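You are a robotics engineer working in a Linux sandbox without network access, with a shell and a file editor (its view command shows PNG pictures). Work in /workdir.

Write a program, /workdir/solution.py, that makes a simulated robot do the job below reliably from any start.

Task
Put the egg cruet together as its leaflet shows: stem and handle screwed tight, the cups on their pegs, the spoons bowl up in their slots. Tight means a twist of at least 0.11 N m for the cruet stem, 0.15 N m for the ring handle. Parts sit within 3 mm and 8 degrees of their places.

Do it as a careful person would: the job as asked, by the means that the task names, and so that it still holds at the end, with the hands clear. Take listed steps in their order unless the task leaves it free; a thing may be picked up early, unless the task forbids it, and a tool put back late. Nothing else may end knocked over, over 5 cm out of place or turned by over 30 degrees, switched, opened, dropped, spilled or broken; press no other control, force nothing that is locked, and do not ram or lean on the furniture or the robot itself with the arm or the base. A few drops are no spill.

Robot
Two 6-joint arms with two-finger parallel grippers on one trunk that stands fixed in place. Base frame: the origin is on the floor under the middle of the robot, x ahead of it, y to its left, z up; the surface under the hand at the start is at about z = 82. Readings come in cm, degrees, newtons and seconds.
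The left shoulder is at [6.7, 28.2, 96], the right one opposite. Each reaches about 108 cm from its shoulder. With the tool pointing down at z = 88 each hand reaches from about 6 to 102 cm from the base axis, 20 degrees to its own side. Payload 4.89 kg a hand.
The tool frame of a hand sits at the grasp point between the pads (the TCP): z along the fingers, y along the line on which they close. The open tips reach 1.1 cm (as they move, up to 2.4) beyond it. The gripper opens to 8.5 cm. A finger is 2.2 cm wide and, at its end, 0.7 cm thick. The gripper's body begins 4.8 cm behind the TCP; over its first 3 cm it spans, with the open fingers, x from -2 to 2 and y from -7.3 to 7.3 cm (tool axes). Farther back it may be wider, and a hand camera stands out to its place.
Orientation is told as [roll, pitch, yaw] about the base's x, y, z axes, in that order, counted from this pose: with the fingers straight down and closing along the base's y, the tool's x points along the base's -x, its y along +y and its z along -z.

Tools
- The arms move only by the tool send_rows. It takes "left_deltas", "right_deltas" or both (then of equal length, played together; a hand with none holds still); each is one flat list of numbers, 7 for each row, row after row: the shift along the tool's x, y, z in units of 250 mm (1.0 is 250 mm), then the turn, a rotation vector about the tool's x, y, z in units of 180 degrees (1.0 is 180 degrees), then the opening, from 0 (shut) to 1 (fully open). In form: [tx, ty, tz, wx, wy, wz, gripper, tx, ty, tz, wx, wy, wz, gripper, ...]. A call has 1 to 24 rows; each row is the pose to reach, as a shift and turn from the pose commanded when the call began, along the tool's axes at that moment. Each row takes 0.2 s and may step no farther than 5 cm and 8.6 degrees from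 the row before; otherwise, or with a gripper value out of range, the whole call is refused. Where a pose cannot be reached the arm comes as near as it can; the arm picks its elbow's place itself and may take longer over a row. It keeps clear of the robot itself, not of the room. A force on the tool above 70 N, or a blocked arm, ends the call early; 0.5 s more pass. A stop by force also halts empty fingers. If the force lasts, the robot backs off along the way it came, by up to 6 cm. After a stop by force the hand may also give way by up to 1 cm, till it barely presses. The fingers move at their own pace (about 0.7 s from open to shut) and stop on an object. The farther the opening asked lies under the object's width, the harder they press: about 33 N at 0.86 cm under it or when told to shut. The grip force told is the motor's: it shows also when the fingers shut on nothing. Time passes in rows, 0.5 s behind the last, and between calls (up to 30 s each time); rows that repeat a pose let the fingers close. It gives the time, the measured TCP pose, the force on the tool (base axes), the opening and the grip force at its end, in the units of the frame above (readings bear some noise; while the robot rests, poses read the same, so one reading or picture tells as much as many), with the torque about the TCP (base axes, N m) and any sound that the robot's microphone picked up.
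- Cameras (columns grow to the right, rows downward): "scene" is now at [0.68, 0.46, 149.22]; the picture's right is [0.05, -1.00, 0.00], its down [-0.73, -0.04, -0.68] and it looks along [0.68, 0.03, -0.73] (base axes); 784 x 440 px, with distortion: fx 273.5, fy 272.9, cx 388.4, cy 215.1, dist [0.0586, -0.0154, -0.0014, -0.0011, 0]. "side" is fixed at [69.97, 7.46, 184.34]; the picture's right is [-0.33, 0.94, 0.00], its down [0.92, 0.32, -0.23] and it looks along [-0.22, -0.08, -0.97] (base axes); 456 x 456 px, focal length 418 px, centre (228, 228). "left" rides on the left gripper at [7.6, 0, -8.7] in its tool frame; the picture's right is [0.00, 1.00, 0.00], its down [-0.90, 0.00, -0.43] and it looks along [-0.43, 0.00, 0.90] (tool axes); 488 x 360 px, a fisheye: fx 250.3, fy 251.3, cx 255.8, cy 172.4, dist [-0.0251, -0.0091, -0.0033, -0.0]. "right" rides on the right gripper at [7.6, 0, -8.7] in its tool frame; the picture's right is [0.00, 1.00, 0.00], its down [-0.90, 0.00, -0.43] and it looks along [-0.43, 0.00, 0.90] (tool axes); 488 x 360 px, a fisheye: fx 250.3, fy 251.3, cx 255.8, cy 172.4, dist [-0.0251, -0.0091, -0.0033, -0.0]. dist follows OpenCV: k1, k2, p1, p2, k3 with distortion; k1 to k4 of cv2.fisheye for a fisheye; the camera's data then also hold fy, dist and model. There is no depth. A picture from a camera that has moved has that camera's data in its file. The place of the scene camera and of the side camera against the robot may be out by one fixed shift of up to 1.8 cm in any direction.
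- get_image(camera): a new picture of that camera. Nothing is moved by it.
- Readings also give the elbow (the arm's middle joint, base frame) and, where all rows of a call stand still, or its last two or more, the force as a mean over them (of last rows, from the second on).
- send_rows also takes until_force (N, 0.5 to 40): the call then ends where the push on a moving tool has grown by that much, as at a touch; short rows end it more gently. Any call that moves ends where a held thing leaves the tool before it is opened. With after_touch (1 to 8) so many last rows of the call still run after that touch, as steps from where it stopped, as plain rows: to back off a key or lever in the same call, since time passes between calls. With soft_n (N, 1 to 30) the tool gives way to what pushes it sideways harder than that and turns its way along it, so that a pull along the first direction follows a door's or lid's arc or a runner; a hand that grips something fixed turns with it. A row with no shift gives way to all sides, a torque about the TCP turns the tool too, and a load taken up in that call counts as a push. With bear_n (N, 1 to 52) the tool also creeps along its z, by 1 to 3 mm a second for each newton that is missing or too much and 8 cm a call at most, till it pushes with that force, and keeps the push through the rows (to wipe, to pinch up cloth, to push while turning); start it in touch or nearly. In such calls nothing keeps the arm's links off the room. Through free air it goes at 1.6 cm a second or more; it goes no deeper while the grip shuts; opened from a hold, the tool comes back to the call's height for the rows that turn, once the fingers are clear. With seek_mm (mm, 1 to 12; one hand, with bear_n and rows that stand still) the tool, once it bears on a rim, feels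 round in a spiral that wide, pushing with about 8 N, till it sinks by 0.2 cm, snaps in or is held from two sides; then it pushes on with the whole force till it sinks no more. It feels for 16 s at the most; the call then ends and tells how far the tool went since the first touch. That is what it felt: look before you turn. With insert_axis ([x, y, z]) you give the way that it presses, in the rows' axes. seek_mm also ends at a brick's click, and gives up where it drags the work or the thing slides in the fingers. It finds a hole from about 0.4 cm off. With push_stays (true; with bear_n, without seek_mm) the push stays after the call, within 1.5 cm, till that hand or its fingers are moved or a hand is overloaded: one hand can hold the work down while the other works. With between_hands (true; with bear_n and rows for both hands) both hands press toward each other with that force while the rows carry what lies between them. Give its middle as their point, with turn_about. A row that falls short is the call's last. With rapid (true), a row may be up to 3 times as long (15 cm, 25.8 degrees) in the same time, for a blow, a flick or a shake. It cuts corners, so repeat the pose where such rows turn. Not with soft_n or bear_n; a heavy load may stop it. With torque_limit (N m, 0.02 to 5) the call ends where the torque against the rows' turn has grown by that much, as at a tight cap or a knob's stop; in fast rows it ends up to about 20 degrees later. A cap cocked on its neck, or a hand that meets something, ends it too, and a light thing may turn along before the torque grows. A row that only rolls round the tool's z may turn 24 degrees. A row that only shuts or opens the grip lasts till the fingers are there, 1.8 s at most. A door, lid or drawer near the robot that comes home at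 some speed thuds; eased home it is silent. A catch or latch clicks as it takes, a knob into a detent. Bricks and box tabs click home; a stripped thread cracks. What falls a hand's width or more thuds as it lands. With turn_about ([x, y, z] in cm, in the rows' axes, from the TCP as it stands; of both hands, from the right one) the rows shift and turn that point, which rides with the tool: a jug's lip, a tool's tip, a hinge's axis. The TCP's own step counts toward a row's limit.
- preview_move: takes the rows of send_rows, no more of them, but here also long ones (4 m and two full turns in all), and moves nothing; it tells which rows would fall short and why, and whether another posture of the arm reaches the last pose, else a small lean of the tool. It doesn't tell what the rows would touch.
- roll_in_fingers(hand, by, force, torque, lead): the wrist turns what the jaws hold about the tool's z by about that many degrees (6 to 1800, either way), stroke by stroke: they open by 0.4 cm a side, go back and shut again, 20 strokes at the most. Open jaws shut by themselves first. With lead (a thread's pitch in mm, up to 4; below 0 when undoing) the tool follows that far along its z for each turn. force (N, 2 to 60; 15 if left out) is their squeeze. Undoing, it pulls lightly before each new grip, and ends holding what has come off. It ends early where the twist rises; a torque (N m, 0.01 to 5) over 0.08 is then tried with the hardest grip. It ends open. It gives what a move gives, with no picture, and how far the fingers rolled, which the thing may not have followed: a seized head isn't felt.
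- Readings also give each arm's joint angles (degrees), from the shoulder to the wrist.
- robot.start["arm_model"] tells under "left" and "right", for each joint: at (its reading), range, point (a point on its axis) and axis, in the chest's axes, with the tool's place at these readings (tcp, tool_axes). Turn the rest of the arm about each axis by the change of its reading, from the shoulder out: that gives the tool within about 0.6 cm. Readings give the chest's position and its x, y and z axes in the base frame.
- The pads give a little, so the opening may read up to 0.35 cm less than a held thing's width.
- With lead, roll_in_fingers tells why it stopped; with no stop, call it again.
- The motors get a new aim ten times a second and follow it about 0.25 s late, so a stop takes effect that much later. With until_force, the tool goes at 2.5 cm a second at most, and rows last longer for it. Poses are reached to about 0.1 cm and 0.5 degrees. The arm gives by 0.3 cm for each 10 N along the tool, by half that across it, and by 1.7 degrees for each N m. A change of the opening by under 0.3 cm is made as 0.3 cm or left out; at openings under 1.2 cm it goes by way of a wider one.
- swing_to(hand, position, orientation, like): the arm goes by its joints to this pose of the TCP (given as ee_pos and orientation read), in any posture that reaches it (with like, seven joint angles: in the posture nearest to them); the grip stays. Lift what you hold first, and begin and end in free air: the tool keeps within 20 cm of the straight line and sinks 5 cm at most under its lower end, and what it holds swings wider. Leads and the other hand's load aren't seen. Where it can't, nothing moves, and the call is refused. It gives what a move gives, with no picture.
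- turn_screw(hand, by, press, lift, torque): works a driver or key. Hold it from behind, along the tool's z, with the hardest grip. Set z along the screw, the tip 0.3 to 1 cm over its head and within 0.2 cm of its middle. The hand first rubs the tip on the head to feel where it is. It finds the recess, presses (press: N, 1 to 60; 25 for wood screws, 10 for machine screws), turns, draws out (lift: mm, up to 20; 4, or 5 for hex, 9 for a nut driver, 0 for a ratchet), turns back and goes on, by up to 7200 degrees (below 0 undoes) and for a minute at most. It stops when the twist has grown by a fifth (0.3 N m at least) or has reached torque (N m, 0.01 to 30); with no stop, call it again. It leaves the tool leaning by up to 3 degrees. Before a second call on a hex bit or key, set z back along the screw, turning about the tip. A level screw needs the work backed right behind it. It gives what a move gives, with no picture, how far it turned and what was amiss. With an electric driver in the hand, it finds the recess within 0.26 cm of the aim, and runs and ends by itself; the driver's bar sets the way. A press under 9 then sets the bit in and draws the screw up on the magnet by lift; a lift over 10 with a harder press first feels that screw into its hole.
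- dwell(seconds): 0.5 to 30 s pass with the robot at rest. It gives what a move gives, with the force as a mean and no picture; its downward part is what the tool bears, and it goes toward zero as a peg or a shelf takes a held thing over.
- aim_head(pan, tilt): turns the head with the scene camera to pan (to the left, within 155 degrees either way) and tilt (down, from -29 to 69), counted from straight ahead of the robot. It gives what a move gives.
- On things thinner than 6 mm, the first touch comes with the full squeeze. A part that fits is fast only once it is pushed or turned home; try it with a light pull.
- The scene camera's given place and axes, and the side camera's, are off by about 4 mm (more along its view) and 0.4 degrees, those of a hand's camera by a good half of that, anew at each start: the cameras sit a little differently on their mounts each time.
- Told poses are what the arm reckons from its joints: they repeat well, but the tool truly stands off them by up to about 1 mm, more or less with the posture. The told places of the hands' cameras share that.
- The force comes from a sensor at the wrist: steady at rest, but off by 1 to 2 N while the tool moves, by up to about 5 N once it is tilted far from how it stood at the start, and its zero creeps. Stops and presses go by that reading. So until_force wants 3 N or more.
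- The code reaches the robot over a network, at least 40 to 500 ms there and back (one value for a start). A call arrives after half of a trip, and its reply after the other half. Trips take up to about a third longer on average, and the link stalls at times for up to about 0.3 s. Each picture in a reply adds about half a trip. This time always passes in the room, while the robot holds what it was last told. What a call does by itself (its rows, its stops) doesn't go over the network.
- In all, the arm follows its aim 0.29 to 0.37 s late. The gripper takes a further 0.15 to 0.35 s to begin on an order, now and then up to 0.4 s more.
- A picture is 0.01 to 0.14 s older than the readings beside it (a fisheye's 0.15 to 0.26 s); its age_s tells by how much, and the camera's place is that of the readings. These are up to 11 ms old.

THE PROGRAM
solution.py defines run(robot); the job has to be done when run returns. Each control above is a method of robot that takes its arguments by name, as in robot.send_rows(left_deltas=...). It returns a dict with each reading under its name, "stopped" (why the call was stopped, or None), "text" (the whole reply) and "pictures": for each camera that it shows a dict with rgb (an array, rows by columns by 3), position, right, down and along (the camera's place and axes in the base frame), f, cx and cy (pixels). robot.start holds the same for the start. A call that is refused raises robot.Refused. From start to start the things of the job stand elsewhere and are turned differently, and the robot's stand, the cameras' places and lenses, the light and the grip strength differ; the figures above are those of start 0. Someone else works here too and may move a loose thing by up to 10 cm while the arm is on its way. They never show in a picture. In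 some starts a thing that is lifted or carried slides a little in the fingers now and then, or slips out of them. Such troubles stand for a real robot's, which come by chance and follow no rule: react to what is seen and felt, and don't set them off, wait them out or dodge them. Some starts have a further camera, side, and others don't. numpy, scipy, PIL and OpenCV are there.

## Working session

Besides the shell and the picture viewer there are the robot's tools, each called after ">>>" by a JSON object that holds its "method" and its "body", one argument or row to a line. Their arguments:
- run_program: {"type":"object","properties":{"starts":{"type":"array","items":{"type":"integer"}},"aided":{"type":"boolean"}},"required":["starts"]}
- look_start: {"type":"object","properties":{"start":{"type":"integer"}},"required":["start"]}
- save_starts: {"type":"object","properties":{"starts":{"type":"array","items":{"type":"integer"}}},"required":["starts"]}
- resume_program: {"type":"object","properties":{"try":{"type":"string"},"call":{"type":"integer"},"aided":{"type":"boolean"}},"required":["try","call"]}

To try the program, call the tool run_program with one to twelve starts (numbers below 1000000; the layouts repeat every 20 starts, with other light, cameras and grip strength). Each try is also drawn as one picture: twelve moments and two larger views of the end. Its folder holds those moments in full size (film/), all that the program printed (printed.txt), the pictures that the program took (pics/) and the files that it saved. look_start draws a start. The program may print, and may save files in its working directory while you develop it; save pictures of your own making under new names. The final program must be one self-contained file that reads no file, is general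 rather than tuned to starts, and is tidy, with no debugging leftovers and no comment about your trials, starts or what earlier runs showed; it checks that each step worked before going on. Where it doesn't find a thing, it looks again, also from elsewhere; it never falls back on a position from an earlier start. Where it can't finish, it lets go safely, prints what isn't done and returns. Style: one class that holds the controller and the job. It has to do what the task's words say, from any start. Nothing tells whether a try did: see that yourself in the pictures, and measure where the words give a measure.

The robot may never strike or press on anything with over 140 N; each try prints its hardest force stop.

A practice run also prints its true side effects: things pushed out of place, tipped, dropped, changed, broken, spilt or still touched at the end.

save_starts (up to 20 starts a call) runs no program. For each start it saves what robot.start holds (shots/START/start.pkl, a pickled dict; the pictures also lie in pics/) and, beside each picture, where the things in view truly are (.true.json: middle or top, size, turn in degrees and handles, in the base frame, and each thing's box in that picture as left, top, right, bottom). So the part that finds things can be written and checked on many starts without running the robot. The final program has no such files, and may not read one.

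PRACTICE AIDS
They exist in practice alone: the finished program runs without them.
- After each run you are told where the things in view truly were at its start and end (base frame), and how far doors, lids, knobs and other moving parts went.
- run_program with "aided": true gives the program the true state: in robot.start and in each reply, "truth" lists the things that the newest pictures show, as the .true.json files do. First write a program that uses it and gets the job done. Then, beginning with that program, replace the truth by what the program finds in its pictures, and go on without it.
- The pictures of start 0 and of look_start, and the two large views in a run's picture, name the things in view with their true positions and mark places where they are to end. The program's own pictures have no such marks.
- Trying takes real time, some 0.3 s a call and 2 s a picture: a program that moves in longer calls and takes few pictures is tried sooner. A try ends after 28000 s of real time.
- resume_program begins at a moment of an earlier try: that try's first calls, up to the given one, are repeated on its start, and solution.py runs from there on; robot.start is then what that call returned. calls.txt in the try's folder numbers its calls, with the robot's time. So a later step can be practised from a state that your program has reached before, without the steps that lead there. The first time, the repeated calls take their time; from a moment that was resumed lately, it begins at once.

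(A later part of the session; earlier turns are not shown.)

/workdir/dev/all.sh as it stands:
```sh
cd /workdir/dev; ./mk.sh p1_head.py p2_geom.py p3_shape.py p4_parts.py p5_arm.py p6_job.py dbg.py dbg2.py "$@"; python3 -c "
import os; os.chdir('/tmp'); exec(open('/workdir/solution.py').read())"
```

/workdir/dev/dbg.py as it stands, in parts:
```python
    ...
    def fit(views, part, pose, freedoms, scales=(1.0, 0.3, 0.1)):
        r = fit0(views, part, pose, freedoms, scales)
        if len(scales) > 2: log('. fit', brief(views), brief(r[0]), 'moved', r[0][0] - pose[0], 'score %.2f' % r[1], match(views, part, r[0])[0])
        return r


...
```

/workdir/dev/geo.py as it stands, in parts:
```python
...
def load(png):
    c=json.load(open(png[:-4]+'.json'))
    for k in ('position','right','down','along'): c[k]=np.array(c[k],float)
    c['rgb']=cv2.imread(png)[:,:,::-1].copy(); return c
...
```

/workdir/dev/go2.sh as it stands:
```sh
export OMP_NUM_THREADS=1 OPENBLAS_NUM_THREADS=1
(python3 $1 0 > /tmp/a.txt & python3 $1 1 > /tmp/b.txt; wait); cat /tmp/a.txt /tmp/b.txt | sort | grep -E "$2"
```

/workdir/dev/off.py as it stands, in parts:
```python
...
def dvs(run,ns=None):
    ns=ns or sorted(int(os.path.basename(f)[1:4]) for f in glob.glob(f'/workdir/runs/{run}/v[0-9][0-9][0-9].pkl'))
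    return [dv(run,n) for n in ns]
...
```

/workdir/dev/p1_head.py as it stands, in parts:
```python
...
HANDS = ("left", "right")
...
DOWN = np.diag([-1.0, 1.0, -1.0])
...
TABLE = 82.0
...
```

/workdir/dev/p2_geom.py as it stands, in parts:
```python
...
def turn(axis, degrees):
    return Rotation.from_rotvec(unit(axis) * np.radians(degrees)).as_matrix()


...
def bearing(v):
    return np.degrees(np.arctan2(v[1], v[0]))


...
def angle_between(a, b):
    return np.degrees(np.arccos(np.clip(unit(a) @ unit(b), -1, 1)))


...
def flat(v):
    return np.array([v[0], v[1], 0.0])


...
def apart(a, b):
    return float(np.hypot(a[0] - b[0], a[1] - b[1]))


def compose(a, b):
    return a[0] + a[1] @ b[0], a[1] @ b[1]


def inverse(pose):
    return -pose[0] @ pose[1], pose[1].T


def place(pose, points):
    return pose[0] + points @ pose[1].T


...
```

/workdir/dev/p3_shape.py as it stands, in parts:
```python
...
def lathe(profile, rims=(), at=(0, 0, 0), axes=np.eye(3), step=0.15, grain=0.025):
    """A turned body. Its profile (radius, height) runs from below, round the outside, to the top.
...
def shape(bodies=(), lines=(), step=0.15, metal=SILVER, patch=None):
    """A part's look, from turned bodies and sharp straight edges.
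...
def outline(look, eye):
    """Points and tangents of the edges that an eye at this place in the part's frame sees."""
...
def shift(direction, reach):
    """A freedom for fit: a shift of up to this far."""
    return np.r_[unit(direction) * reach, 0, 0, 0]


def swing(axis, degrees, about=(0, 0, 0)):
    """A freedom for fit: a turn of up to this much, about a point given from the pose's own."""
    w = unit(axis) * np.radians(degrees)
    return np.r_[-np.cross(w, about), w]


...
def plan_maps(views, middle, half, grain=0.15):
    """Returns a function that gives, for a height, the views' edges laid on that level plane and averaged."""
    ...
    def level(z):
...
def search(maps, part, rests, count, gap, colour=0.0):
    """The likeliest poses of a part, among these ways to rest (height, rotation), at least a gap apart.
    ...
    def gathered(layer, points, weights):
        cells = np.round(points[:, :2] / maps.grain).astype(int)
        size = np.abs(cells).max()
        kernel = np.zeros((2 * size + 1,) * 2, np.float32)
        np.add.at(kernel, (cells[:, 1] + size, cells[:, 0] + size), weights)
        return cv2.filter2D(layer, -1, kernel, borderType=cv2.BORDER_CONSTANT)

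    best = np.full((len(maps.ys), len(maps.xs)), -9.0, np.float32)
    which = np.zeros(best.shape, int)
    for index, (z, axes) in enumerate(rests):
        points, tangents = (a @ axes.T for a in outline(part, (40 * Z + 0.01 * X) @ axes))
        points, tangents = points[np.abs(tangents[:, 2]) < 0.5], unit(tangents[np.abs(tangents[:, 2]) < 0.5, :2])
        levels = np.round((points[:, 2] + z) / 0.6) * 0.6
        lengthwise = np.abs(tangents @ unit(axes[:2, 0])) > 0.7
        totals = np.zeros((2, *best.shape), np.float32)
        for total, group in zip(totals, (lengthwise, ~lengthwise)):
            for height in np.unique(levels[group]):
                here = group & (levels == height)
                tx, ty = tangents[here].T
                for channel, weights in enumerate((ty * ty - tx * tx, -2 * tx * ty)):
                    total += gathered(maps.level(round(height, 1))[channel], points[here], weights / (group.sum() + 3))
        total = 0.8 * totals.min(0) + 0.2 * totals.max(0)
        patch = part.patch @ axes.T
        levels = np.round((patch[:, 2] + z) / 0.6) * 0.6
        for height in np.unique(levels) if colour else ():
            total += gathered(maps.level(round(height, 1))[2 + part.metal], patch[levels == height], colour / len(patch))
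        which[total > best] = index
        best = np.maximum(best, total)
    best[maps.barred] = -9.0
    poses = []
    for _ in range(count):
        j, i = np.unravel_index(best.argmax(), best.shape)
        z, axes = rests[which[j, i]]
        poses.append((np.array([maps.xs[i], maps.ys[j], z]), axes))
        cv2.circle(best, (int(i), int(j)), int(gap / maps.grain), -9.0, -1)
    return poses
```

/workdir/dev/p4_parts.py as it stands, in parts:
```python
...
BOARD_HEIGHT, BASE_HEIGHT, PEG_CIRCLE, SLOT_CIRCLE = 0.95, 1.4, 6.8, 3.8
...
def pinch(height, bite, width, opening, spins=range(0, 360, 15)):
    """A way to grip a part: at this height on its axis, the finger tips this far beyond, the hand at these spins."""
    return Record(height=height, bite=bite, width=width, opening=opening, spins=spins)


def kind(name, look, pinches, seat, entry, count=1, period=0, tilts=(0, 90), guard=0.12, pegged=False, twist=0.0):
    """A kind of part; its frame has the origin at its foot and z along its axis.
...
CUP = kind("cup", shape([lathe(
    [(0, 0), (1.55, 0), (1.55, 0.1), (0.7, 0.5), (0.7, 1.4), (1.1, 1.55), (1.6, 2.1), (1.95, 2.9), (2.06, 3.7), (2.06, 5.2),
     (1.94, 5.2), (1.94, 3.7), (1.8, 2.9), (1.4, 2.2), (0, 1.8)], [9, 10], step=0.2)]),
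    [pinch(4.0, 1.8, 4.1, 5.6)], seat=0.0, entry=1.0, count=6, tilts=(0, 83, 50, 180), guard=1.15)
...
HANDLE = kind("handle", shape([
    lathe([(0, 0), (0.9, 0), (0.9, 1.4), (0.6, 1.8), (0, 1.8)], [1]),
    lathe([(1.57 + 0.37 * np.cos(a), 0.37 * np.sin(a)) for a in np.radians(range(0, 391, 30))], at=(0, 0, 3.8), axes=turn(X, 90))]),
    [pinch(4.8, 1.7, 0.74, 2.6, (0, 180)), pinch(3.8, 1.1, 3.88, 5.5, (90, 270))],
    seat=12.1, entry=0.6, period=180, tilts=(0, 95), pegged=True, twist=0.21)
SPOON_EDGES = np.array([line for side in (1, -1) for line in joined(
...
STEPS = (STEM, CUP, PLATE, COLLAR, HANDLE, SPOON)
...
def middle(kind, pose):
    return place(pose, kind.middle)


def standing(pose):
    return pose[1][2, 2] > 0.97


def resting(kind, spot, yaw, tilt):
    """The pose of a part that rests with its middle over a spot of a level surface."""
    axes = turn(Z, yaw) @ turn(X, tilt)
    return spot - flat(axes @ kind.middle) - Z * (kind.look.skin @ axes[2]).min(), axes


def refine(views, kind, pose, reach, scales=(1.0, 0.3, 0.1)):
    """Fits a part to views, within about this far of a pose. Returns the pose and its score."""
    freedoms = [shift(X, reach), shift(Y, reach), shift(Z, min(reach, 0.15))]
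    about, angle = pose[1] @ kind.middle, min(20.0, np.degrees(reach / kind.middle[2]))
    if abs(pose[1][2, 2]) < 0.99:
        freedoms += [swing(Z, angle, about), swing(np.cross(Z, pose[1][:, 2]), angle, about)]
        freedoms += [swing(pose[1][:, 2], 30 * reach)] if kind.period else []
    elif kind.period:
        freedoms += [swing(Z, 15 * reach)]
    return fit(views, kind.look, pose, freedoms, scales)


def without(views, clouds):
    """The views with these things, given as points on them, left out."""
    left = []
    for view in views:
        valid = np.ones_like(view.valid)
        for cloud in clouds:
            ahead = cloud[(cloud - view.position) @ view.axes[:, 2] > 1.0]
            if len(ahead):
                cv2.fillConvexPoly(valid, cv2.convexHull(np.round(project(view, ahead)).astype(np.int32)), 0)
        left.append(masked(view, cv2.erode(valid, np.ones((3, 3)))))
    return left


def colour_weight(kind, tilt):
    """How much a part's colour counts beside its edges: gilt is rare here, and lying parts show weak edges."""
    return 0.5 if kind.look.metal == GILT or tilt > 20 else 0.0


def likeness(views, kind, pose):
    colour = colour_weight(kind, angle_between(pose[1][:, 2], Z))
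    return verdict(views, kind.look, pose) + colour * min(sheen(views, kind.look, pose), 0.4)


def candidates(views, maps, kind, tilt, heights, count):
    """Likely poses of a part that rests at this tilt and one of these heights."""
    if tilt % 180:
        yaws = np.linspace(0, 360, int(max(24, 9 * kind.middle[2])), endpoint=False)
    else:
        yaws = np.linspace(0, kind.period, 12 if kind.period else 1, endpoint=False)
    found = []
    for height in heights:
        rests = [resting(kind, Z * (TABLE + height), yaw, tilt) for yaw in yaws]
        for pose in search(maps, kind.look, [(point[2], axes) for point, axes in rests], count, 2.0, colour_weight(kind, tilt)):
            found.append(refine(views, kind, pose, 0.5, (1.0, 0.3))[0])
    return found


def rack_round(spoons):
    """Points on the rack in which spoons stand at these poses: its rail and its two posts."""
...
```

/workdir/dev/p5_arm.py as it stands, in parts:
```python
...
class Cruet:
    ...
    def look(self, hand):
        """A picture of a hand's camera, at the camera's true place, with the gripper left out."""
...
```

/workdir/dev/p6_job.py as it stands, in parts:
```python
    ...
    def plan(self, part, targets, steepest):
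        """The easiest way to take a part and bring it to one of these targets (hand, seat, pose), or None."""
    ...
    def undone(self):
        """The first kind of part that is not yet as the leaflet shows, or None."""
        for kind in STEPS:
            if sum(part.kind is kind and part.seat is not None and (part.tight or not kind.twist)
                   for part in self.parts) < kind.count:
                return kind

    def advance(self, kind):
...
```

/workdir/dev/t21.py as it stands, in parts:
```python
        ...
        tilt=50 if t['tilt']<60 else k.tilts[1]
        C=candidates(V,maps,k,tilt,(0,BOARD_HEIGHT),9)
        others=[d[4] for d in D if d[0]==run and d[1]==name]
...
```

```bash
cd /workdir/dev; python3 - <<'E'
s=open('p4_parts.py').read()
a=s.index("def refine("); b=s.index("def without(")
s=s[:a]+'''def refine(views, kind, pose, reach, scales=(1.0, 0.3, 0.1)):
    """Fits a part to views, within about this far of a pose. Returns the pose and its score."""
    freedoms = [shift(X, reach), shift(Y, reach), shift(Z, min(reach, 0.15))]
    about, angle = pose[1] @ kind.middle, min(20.0, np.degrees(reach / kind.middle[2]))
    if abs(pose[1][2, 2]) > 0.99:
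        return fit(views, kind.look, pose, freedoms + [swing(Z, 15 * reach)] * bool(kind.period), scales)
    freedoms += [swing(Z, angle, about)]
    pose = fit(views, kind.look, pose, freedoms, scales[:2])[0]
    freedoms += [swing(np.cross(Z, pose[1][:, 2]), angle, about)] + [swing(pose[1][:, 2], 40 * reach)] * bool(kind.period)
    return fit(views, kind.look, pose, freedoms, scales[1:])


def settle(views, kind, pose):
    """The best fit of a lying part near a pose, from starts that are turned, tipped and rolled."""
    point, (yaw, tilt) = middle(kind, pose), (bearing(pose[1][:, 2]) + 90, angle_between(pose[1][:, 2], Z))
    starts = [(yaw + off, tilt + tip, 0) for off in (-30, -12, 0, 12, 30, 180) for tip in (-6, 0)]
    starts += [(yaw, 90, roll) for roll in (-40, -28, -16, 16, 28, 40) if kind.period]
    poses = [pose]
    for yaw, tilt, roll in starts:
        axes = turn(Z, yaw) @ turn(X, tilt) @ turn(Z, roll)
        poses.append(refine(views, kind, (point - axes @ kind.middle, axes), 0.7, (1.0, 0.3))[0])
    return refine(views, kind, max(poses, key=lambda pose: likeness(views, kind, pose)), 0.4)[0]


'''+s[b:]
s=s.replace("tilts=(0, 95)","tilts=(0, 97)")
a=s.index("    return found\n\n\ndef rack_round")
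s=s[:a]+'''    found.sort(key=lambda pose: -likeness(views, kind, pose))
    settled = []
    for pose in found if tilt % 180 else ():
        if len(settled) < 3 and all(apart(middle(kind, pose), middle(kind, other)) > 1.0 for other in settled):
            settled.append(settle(views, kind, pose))
    return settled + found
'''+s[a+len("    return found\n"):]
open('p4_parts.py','w').write(s)
s=open('t21.py').read()
s=s.replace("        others=","        C=[p for p in C if place(inverse(B),middle(k,p))[0]<11.5]\n        others=")
open('t21.py','w').write(s)
E
time bash go2.sh t21.py '<<<|handle'
```

```text
cupC 83 true 0.53 found 0.00 false 0.43 (2.0 away) 3s <<<
cupF 68 true 0.30 found 0.00 false 0.33 (1.3 away) 8s <<<
cupF 71 true 0.49 found 0.00 false 0.40 (2.5 away) 8s <<<
cupF 83 true 0.53 found 0.00 false 0.48 (2.4 away) 8s <<<
handleC 61 true 0.70 found 0.70 false 0.61 (0.3 away) 5s 
handleC 65 true 0.55 found 0.00 false 0.57 (0.1 away) 5s <<<
handleC 66 true 0.63 found 0.63 false 0.53 (0.3 away) 5s 
handleC 67 true 0.63 found 0.63 false 0.61 (1.8 away) 5s 
handleC 68 true 0.64 found 0.00 false 0.58 (0.2 away) 5s <<<
handleC 73 true 0.62 found 0.63 false 0.52 (1.1 away) 4s 
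handleC 78 true 0.58 found 0.58 false 0.54 (0.4 away) 5s 
handleC 83 true 0.69 found 0.67 false 0.65 (0.3 away) 4s 
handleF 61 true 0.65 found 0.65 false 0.64 (0.3 away) 9s 
handleF 65 true 0.54 found 0.00 false 0.62 (0.3 away) 9s <<<
handleF 66 true 0.62 found 0.62 false 0.55 (0.3 away) 10s 
handleF 67 true 0.65 found 0.64 false 0.59 (0.3 away) 10s 
handleF 68 true 0.60 found 0.00 false 0.58 (0.1 away) 12s <<<
handleF 73 true 0.56 found 0.56 false 0.50 (0.5 away) 10s 
handleF 78 true 0.62 found 0.61 false 0.61 (1.4 away) 9s 
handleF 83 true 0.72 found 0.00 false 0.73 (0.4 away) 9s <<<
real	2m21.588s
user	4m32.988s
sys	0m0.879s
```

```bash
cd /workdir/dev; cat > /tmp/tt.py <<'E'
import sys; sys.path.insert(0,'/workdir/dev')
from t14 import *
D=pickle.load(open('close_true.pkl','rb'))
run,name,ns,t,true=[d for d in D if d[0]=='016_start83'][0]
S=pickle.load(open(f'/workdir/runs/{run}/stock.pkl','rb')); B=S['bench']
known=[place(p,{kk.name:kk for kk in STEPS}[n].look.skin) for n,p in S['parts'] if p[1][2,2]>.99 and n!='collar']
V=without(dvs(run,ns),known+[S['fixtures']['base']]); maps=plan_maps(V,np.array(t['centre'])+[1,-1,0],(9.5,9.5))
x, y, _ = place(inverse(B), np.dstack(np.broadcast_arrays(maps.xs[None], maps.ys[:, None], 0))).T
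maps.barred = ((x > 12.5)).T
print(true[0],bearing(true[1][:,2]))
rests=[resting(CUP,Z*TABLE,yaw,83) for yaw in range(0,360,15)]
for col in (0.5,1.5):
  for p in search(maps,CUP.look,[(q[2],a) for q,a in rests],12,2.0,col):
    r=refine(V,CUP,p,.5,(1,.3))[0]; print(col,p[0],'%.0f'%bearing(p[1][:,2]),'%.2f'%likeness(V,CUP,r),middle(CUP,r)-t['centre'])
L=maps.level(84.0); im=np.hstack([np.hypot(L[0],L[1])*200,L[2]*255,L[3]*255]).clip(0,255).astype(np.uint8)
cv2.imwrite('/workdir/v/a.png',cv2.resize(im,None,fx=3,fy=3))
E
python3 /tmp/tt.py
```

```text
[ 67.62 -44.62  83.24] -4.502923912742643
0.5 [ 72.3  -42.35  83.59] 30 0.45 [ 4.66  3.89 -0.14]
0.5 [ 73.8  -39.05  83.59] -45 0.35 [5.78 4.3  0.04]
0.5 [ 69.15 -44.9   83.59] -0 0.43 [ 2.01  0.05 -0.18]
0.5 [ 73.05 -48.65  83.59] 105 0.39 [ 2.41 -1.54 -0.07]
0.5 [ 74.1  -37.1   83.59] -60 0.39 [5.99 5.69 0.25]
0.5 [ 73.5  -44.15  83.59] -150 0.36 [ 1.15 -1.33 -0.13]
0.5 [ 68.1  -43.25  83.59] 15 0.26 [ 0.33  2.89 -0.03]
0.5 [ 70.05 -43.1   83.59] -30 0.32 [ 2.22  0.52 -0.05]
0.5 [ 72.6  -46.55  83.59] 120 0.32 [1.78 0.34 0.01]
0.5 [ 72.15 -50.45  83.59] 90 0.28 [ 1.99 -2.86  0.25]
0.5 [ 72.15 -40.4   83.59] -0 0.35 [ 4.5   4.59 -0.17]
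0.5 [ 67.2  -45.05  83.59] -15 0.42 [-0.12 -0.65 -0.16]
1.5 [ 73.5  -43.7   83.59] 60 0.35 [ 5.04  3.56 -0.13]
1.5 [ 72.9  -37.85  83.59] -45 0.38 [4.77 5.18 0.1 ]
1.5 [ 72.15 -42.2   83.59] 30 0.45 [ 4.67  3.9  -0.14]
1.5 [ 73.35 -39.8   83.59] -30 0.41 [ 5.93  4.09 -0.14]
1.5 [ 69.15 -44.9   83.59] -0 0.43 [ 2.01  0.05 -0.18]
1.5 [ 71.7  -44.6   83.59] 45 0.33 [3.98 2.35 0.14]
1.5 [ 73.05 -48.5   83.59] 105 0.42 [ 2.14 -1.43  0.07]
1.5 [ 70.05 -43.1   83.59] -30 0.32 [ 2.22  0.52 -0.05]
1.5 [ 72.6  -46.55  83.59] 120 0.32 [1.78 0.34 0.01]
1.5 [ 67.8  -43.4   83.59] -0 0.38 [ 0.54  1.43 -0.12]
1.5 [ 71.4  -40.25  83.59] -0 0.30 [ 4.36  4.84 -0.13]
1.5 [ 70.2  -46.55  83.59] 30 0.33 [ 2.06 -0.46  0.1 ]
```

View /workdir/v/a.png

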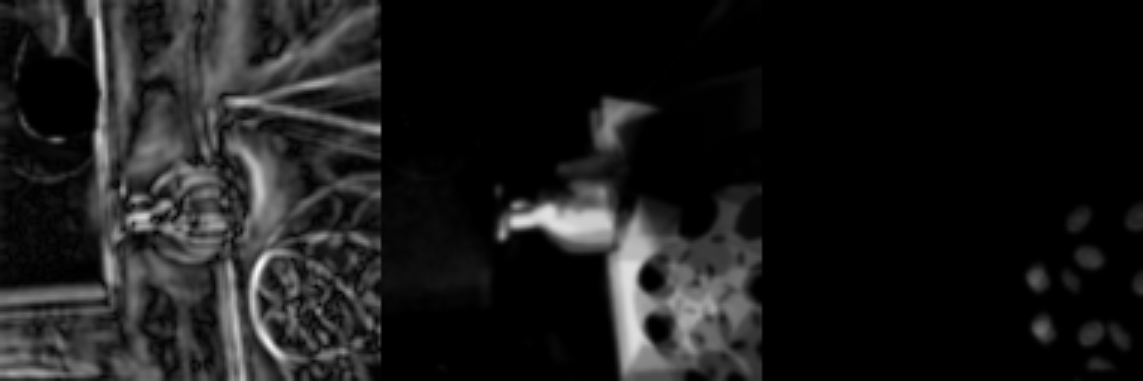

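```bash
cd /workdir/dev; python3 - <<'E'
s=open('p3_shape.py').read()
s=s.replace('''        points, tangents = (a @ axes.T for a in outline(part, (40 * Z + 0.01 * X) @ axes))
''','''        centres.append(flat(axes @ part.skin.mean(0)))
        points, tangents = (a @ axes.T for a in outline(part, (40 * Z + 0.01 * X) @ axes))
        points = points - centres[-1]
''').replace("    which = np.zeros(best.shape, int)\n","    which, centres = np.zeros(best.shape, int), []\n").replace("patch = part.patch @ axes.T\n","patch = part.patch @ axes.T - centres[-1]\n").replace("poses.append((np.array([maps.xs[i], maps.ys[j], z]), axes))","poses.append(([maps.xs[i], maps.ys[j], z] - centres[which[j, i]], axes))")
open('p3_shape.py','w').write(s)
s=open('p4_parts.py').read()
s=s.replace("count, 2.0, colour_weight(kind, tilt)):","count,\n                           1.0 if tilt else 2.0, colour_weight(kind, tilt)):")
s=s.replace("""    starts = [(yaw + off, tilt + tip, 0) for off in (-30, -12, 0, 12, 30, 180) for tip in (-6, 0)]
    starts += [(yaw, 90, roll) for roll in (-40, -28, -16, 16, 28, 40) if kind.period]""","""    starts = [(yaw + off, tilt, 0, ahead) for off in (-25, 0, 25, 180) for ahead in (-1.2, 0, 1.2)]
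    starts += [(yaw, 90, roll, 0) for roll in (-40, -28, -16, 16, 28, 40) if kind.period]""").replace("for yaw, tilt, roll in starts:","for yaw, tilt, roll, ahead in starts:").replace("(point - axes @ kind.middle, axes), 0.7","(point + ahead * flat(axes[:, 2]) - axes @ kind.middle, axes), 0.7").replace("turned, tipped and rolled","turned, shifted and rolled")
s=s.replace("(0, 1.8)], [1]),","(0, 1.8)], [1], step=0.08),").replace("at=(0, 0, 3.8), axes=turn(X, 90))","at=(0, 0, 3.8), axes=turn(X, 90), step=0.2)")
open('p4_parts.py','w').write(s)
s=open('t21.py').read()
s=s.replace("(0,BOARD_HEIGHT),9)","(0,BOARD_HEIGHT),14 if k is CUP else 6)").replace("x > 12.5","x > 11.8")
open('t21.py','w').write(s)
E
cat > t22.py <<'E'
from t14 import *
from scipy.optimize import minimize
D=[d for d in pickle.load(open('close_true.pkl','rb')) if d[1]=='handle' and d[3]['tilt']>95]
VV=[dvs(d[0],d[2]) for d in D]
def mk(p):
    return shape([lathe([(0,0),(p[0],0),(p[0],p[1]),(p[2],p[3]),(0,p[3])],[1],step=.08),lathe([(p[4]+p[5]*np.cos(a),p[5]*np.sin(a)) for a in np.radians(range(0,391,30))],at=(0,0,p[6]),axes=turn(X,90),step=.2)])
p=np.array([.9,1.4,.6,1.8,1.57,.37,3.8]); P=[]
for d in D:
    ax=turn(Z,bearing(d[4][1][:,2])+90)@turn(X,98); P.append((np.array(d[3]['centre'])-ax@Z*2.9,ax))
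def ev(p):
    L=mk(p); R=[fit(V,L,q,[shift(X,.25),shift(Y,.25),swing(Z,5,q[1]@Z*2.9)],(1,.3)) for V,q in zip(VV,P)]
    return np.mean([r[1] for r in R])
best=ev(p); print(best)
for it in range(2):
  for i in range(7):
    for dlt in (.05,-.05,.12,-.12):
        q=p.copy(); q[i]+=dlt*(2 if i in (1,3) else 1)/(it+1); s=ev(q)
        if s>best+.002: best,p=s,q
  print(best,p)
E
time python3 t22.py
```

```text
0.491104945368329
0.5098080385985623 [0.9  1.4  0.6  1.9  1.62 0.37 3.8 ]
0.5251434545500083 [0.9  1.23 0.6  1.9  1.62 0.34 3.77]
real	0m8.813s
user	0m8.550s
sys	0m1.255s
```

```bash
cd /workdir/dev; sed -i 's/(0.9, 1.4), (0.6, 1.8), (0, 1.8)\]/(0.9, 1.25), (0.6, 1.9), (0, 1.9)]/; s/1.57 + 0.37 \* np.cos(a), 0.37 \* np.sin(a)/1.61 + 0.35 * np.cos(a), 0.35 * np.sin(a)/; s/at=(0, 0, 3.8)/at=(0, 0, 3.78)/' p4_parts.py; time bash go2.sh t21.py '<<<|handleC|cupC'
```

```text
cupC 61 true 0.62 found 0.61 false 0.38 (6.9 away) 5s 
cupC 61 true 0.66 found 0.66 false 0.33 (0.7 away) 5s 
cupC 66 true 0.64 found 0.65 false 0.36 (0.8 away) 5s 
cupC 67 true 0.61 found 0.61 false 0.39 (0.8 away) 5s 
cupC 68 true 0.48 found 0.48 false 0.36 (0.4 away) 5s 
cupC 71 true 0.60 found 0.60 false 0.43 (1.0 away) 5s 
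cupC 71 true 0.82 found 0.81 false 0.41 (0.4 away) 5s 
cupC 73 true 0.69 found 0.69 false 0.43 (0.5 away) 4s 
cupC 75 true 0.66 found 0.65 false 0.40 (0.9 away) 5s 
cupC 78 true 0.66 found 0.66 false 0.46 (0.3 away) 4s 
cupC 83 true 0.53 found 0.53 false 0.42 (1.0 away) 6s 
cupC 83 true 0.65 found 0.65 false 0.40 (0.7 away) 5s 
cupF 66 true 0.37 found 0.37 false 0.38 (0.8 away) 11s <<<
cupF 68 true 0.30 found 0.00 false 0.38 (1.6 away) 11s <<<
cupF 71 true 0.49 found 0.00 false 0.40 (2.5 away) 9s <<<
cupF 71 true 0.49 found 0.46 false 0.47 (0.7 away) 10s <<<
handleC 61 true 0.69 found 0.69 false 0.61 (0.3 away) 5s 
handleC 65 true 0.55 found 0.64 false 0.49 (1.5 away) 7s 
handleC 66 true 0.63 found 0.64 false 0.51 (0.3 away) 6s 
handleC 67 true 0.64 found 0.64 false 0.59 (1.8 away) 5s 
handleC 68 true 0.64 found 0.64 false 0.49 (1.3 away) 5s 
handleC 73 true 0.63 found 0.63 false 0.47 (1.6 away) 5s 
handleC 78 true 0.57 found 0.58 false 0.51 (0.3 away) 6s 
handleC 83 true 0.70 found 0.70 false 0.61 (0.3 away) 6s 
handleF 65 true 0.56 found 0.00 false 0.59 (0.3 away) 11s <<<
handleF 68 true 0.61 found 0.00 false 0.56 (16.7 away) 11s <<<
handleF 73 true 0.58 found 0.00 false 0.61 (16.1 away) 11s <<<
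handleF 83 true 0.69 found 0.00 false 0.69 (0.1 away) 10s <<<
real	2m42.188s
user	5m14.584s
sys	0m0.948s
```

```bash
cd /workdir/dev; cat > fake.py <<'E'
"""kinematic dry run of the planner on stored stocks"""
import sys, pickle, time, glob, os
for f in sorted(glob.glob("/workdir/dev/p[1-6]_*.py")): exec(compile(open(f).read(),f,'exec'))
np.set_printoptions(suppress=True,precision=1,linewidth=200)
KK={k.name:k for k in STEPS}
class Robot:
    Refused=ValueError
    def __init__(s,state): s.start=state; s.s=dict(state); s.s['t']=0; s.s['stopped']=None
    def send_rows(s,**a):
        h='left' if 'left_deltas' in a else 'right'; R=np.reshape(a[h+'_deltas'],(-1,7)); assert len(R)<=24,len(R)
        p=np.array(s.s[h+'_ee_pos']); A=Rotation.from_euler('xyz',s.s[h+'_orientation'],degrees=True).as_matrix()@DOWN
        last=np.zeros(3),Rotation.identity()
        for r in R:
            q=r[:3]*25,Rotation.from_rotvec(r[3:6]*np.pi); w=(last[1].inv()*q[1]).as_rotvec(degrees=True)
            assert np.linalg.norm(q[0]-last[0])<=5 and np.linalg.norm(w)<=(24 if np.hypot(*w[:2])<.5 else 8.6),(w,q[0]-last[0]); last=q
        s.s[h+'_ee_pos']=p+A@last[0]; s.s[h+'_orientation']=Rotation.from_matrix(A@last[1].as_matrix()@DOWN).as_euler('xyz',degrees=True)
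        s.s[h+'_gripper_width']=max(R[-1,6]*8.5,s.w); s.s['t']+=.2*len(R)+.7; s.s['stopped']='torque' if 'torque_limit' in a else None; s.s[h+'_ft_torque']=[0,0,.4 if R[-1,6]==0 else 0]
        return dict(s.s)
    def dwell(s,seconds):
        for h in HANDS: s.s[h+'_ft_torque']=[0,0,.4 if s.c.opening[h]==0 else 0]
        return dict(s.s)
class Dry(Cruet):
    def look(s,h): return None
    def confirm(s,v,part,reach): return part.pose
    def check_hold(s,h,part,pinch,hold): return hold
    def measure_plate(s): pass
    def screw(s,part): s.robot.w=part.kind.pinches[0].width; Cruet.screw(s,part); s.out.append('screw '+s.busy[0])
    def carry(s,part,plan):
        s.robot.w=plan.grasp.pinch.width; put=compose(plan.target,plan.grasp.hold)
        s.out.append('%s%s %s %.0f/%.0f c%.1f'%(part.kind.name,'' if plan.seat is not None else '*' if standing(plan.target) else '_',plan.hand[0],plan.grasp.slant,angle_between(put[1][:,2],-Z),plan.cost))
        Cruet.carry(s,part,plan)
    def hunt(s,kind): raise RuntimeError('hunt '+kind.name)
def dry(run):
    S=pickle.load(open(f'/workdir/runs/{run}/stock.pkl','rb')); r=Robot(S['state']); r.w=0; c=Dry(r); r.c=c; c.out=[]
    c.base,c.bench,c.fixtures=S['base'],S['bench'],S['fixtures']; c.busy='right'; parts=[(n,p) for n,p in S['parts'] if p[1][2,2]>.99 or not os.path.exists(f'/workdir/runs/{run}/close.pkl')]
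    parts+=[(d[1],d[4]) for d in pickle.load(open('/workdir/dev/close_true.pkl','rb')) if d[0]==run]
    c.parts=[Record(kind=KK[n],pose=p,seat=None,tight=False,passed=False) for n,p in parts]; t=time.time()
    try:
        for i in range(40):
            if c.undone(): c.advance(c.undone())
    except (Setback,RuntimeError) as e: c.out.append('!!'+str(e))
    print(run,'robot %.0fs cpu %.0fs'%(c.state['t'],time.time()-t),' | '.join(c.out),flush=True); return c
if __name__=='__main__':
    R=[os.path.basename(r) for r in sorted(glob.glob('/workdir/runs/016_*'))]
    for run in (R[int(sys.argv[1])::2] if len(sys.argv[1])==1 else sys.argv[1:]): dry(run)
E
time bash go2.sh fake.py .
```

```text
Traceback (most recent call last):
  File "/workdir/dev/fake.py", line 3, in <module>
    for f in sorted(glob.glob("/workdir/dev/p[1-6]_*.py")): exec(compile(open(f).read(),f,'exec'))
                                                                 ~~~~~~~^^^^^^^^^^^^^^^^^^^^^^^^^
  File "/workdir/dev/p6_job.py", line 4
    def missing(self, kind):
IndentationError: unexpected indent
Traceback (most recent call last):
  File "/workdir/dev/fake.py", line 3, in <module>
    for f in sorted(glob.glob("/workdir/dev/p[1-6]_*.py")): exec(compile(open(f).read(),f,'exec'))
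                                                                 ~~~~~~~^^^^^^^^^^^^^^^^^^^^^^^^^
  File "/workdir/dev/p6_job.py", line 4
    def missing(self, kind):
IndentationError: unexpected indent

real	0m0.432s
user	0m0.681s
sys	0m0.097s
```

```bash
cd /workdir; ls dev; wc -l dev/p*.py
```

```text
LN.npy
S.pkl
all.sh
base.pkl
close_true.pkl
dbg.py
dbg2.py
e1.py
e10.py
e2.py
e3.py
e4.py
e5.py
e6.py
e7.py
e8.py
e9.py
fake.py
geo.py
geo0.py
go.sh
go14.sh
go2.sh
lib0.py
lying.pkl
mk.sh
off.py
p1_head.py
p2_geom.py
p3_shape.py
p4_parts.py
p5_arm.py
p6_job.py
ring0.py
stockonly.py
t1.py
t10.py
t11.py
t12.py
t13.py
t14.py
t15.py
t16.py
t17.py
t18.py
t19.py
t2.py
t20.py
t21.py
t22.py
t3.py
t4.py
t5.py
t6.py
t7.py
t8.py
t9.py
t_base.py
t_cal.py
t_gauge.py
t_grip.py
x_arm.py
x_exp.py
   32 dev/p1_head.py
  269 dev/p2_geom.py
  228 dev/p3_shape.py
  190 dev/p4_parts.py
  196 dev/p5_arm.py
  390 dev/p6_job.py
 1305 total
```

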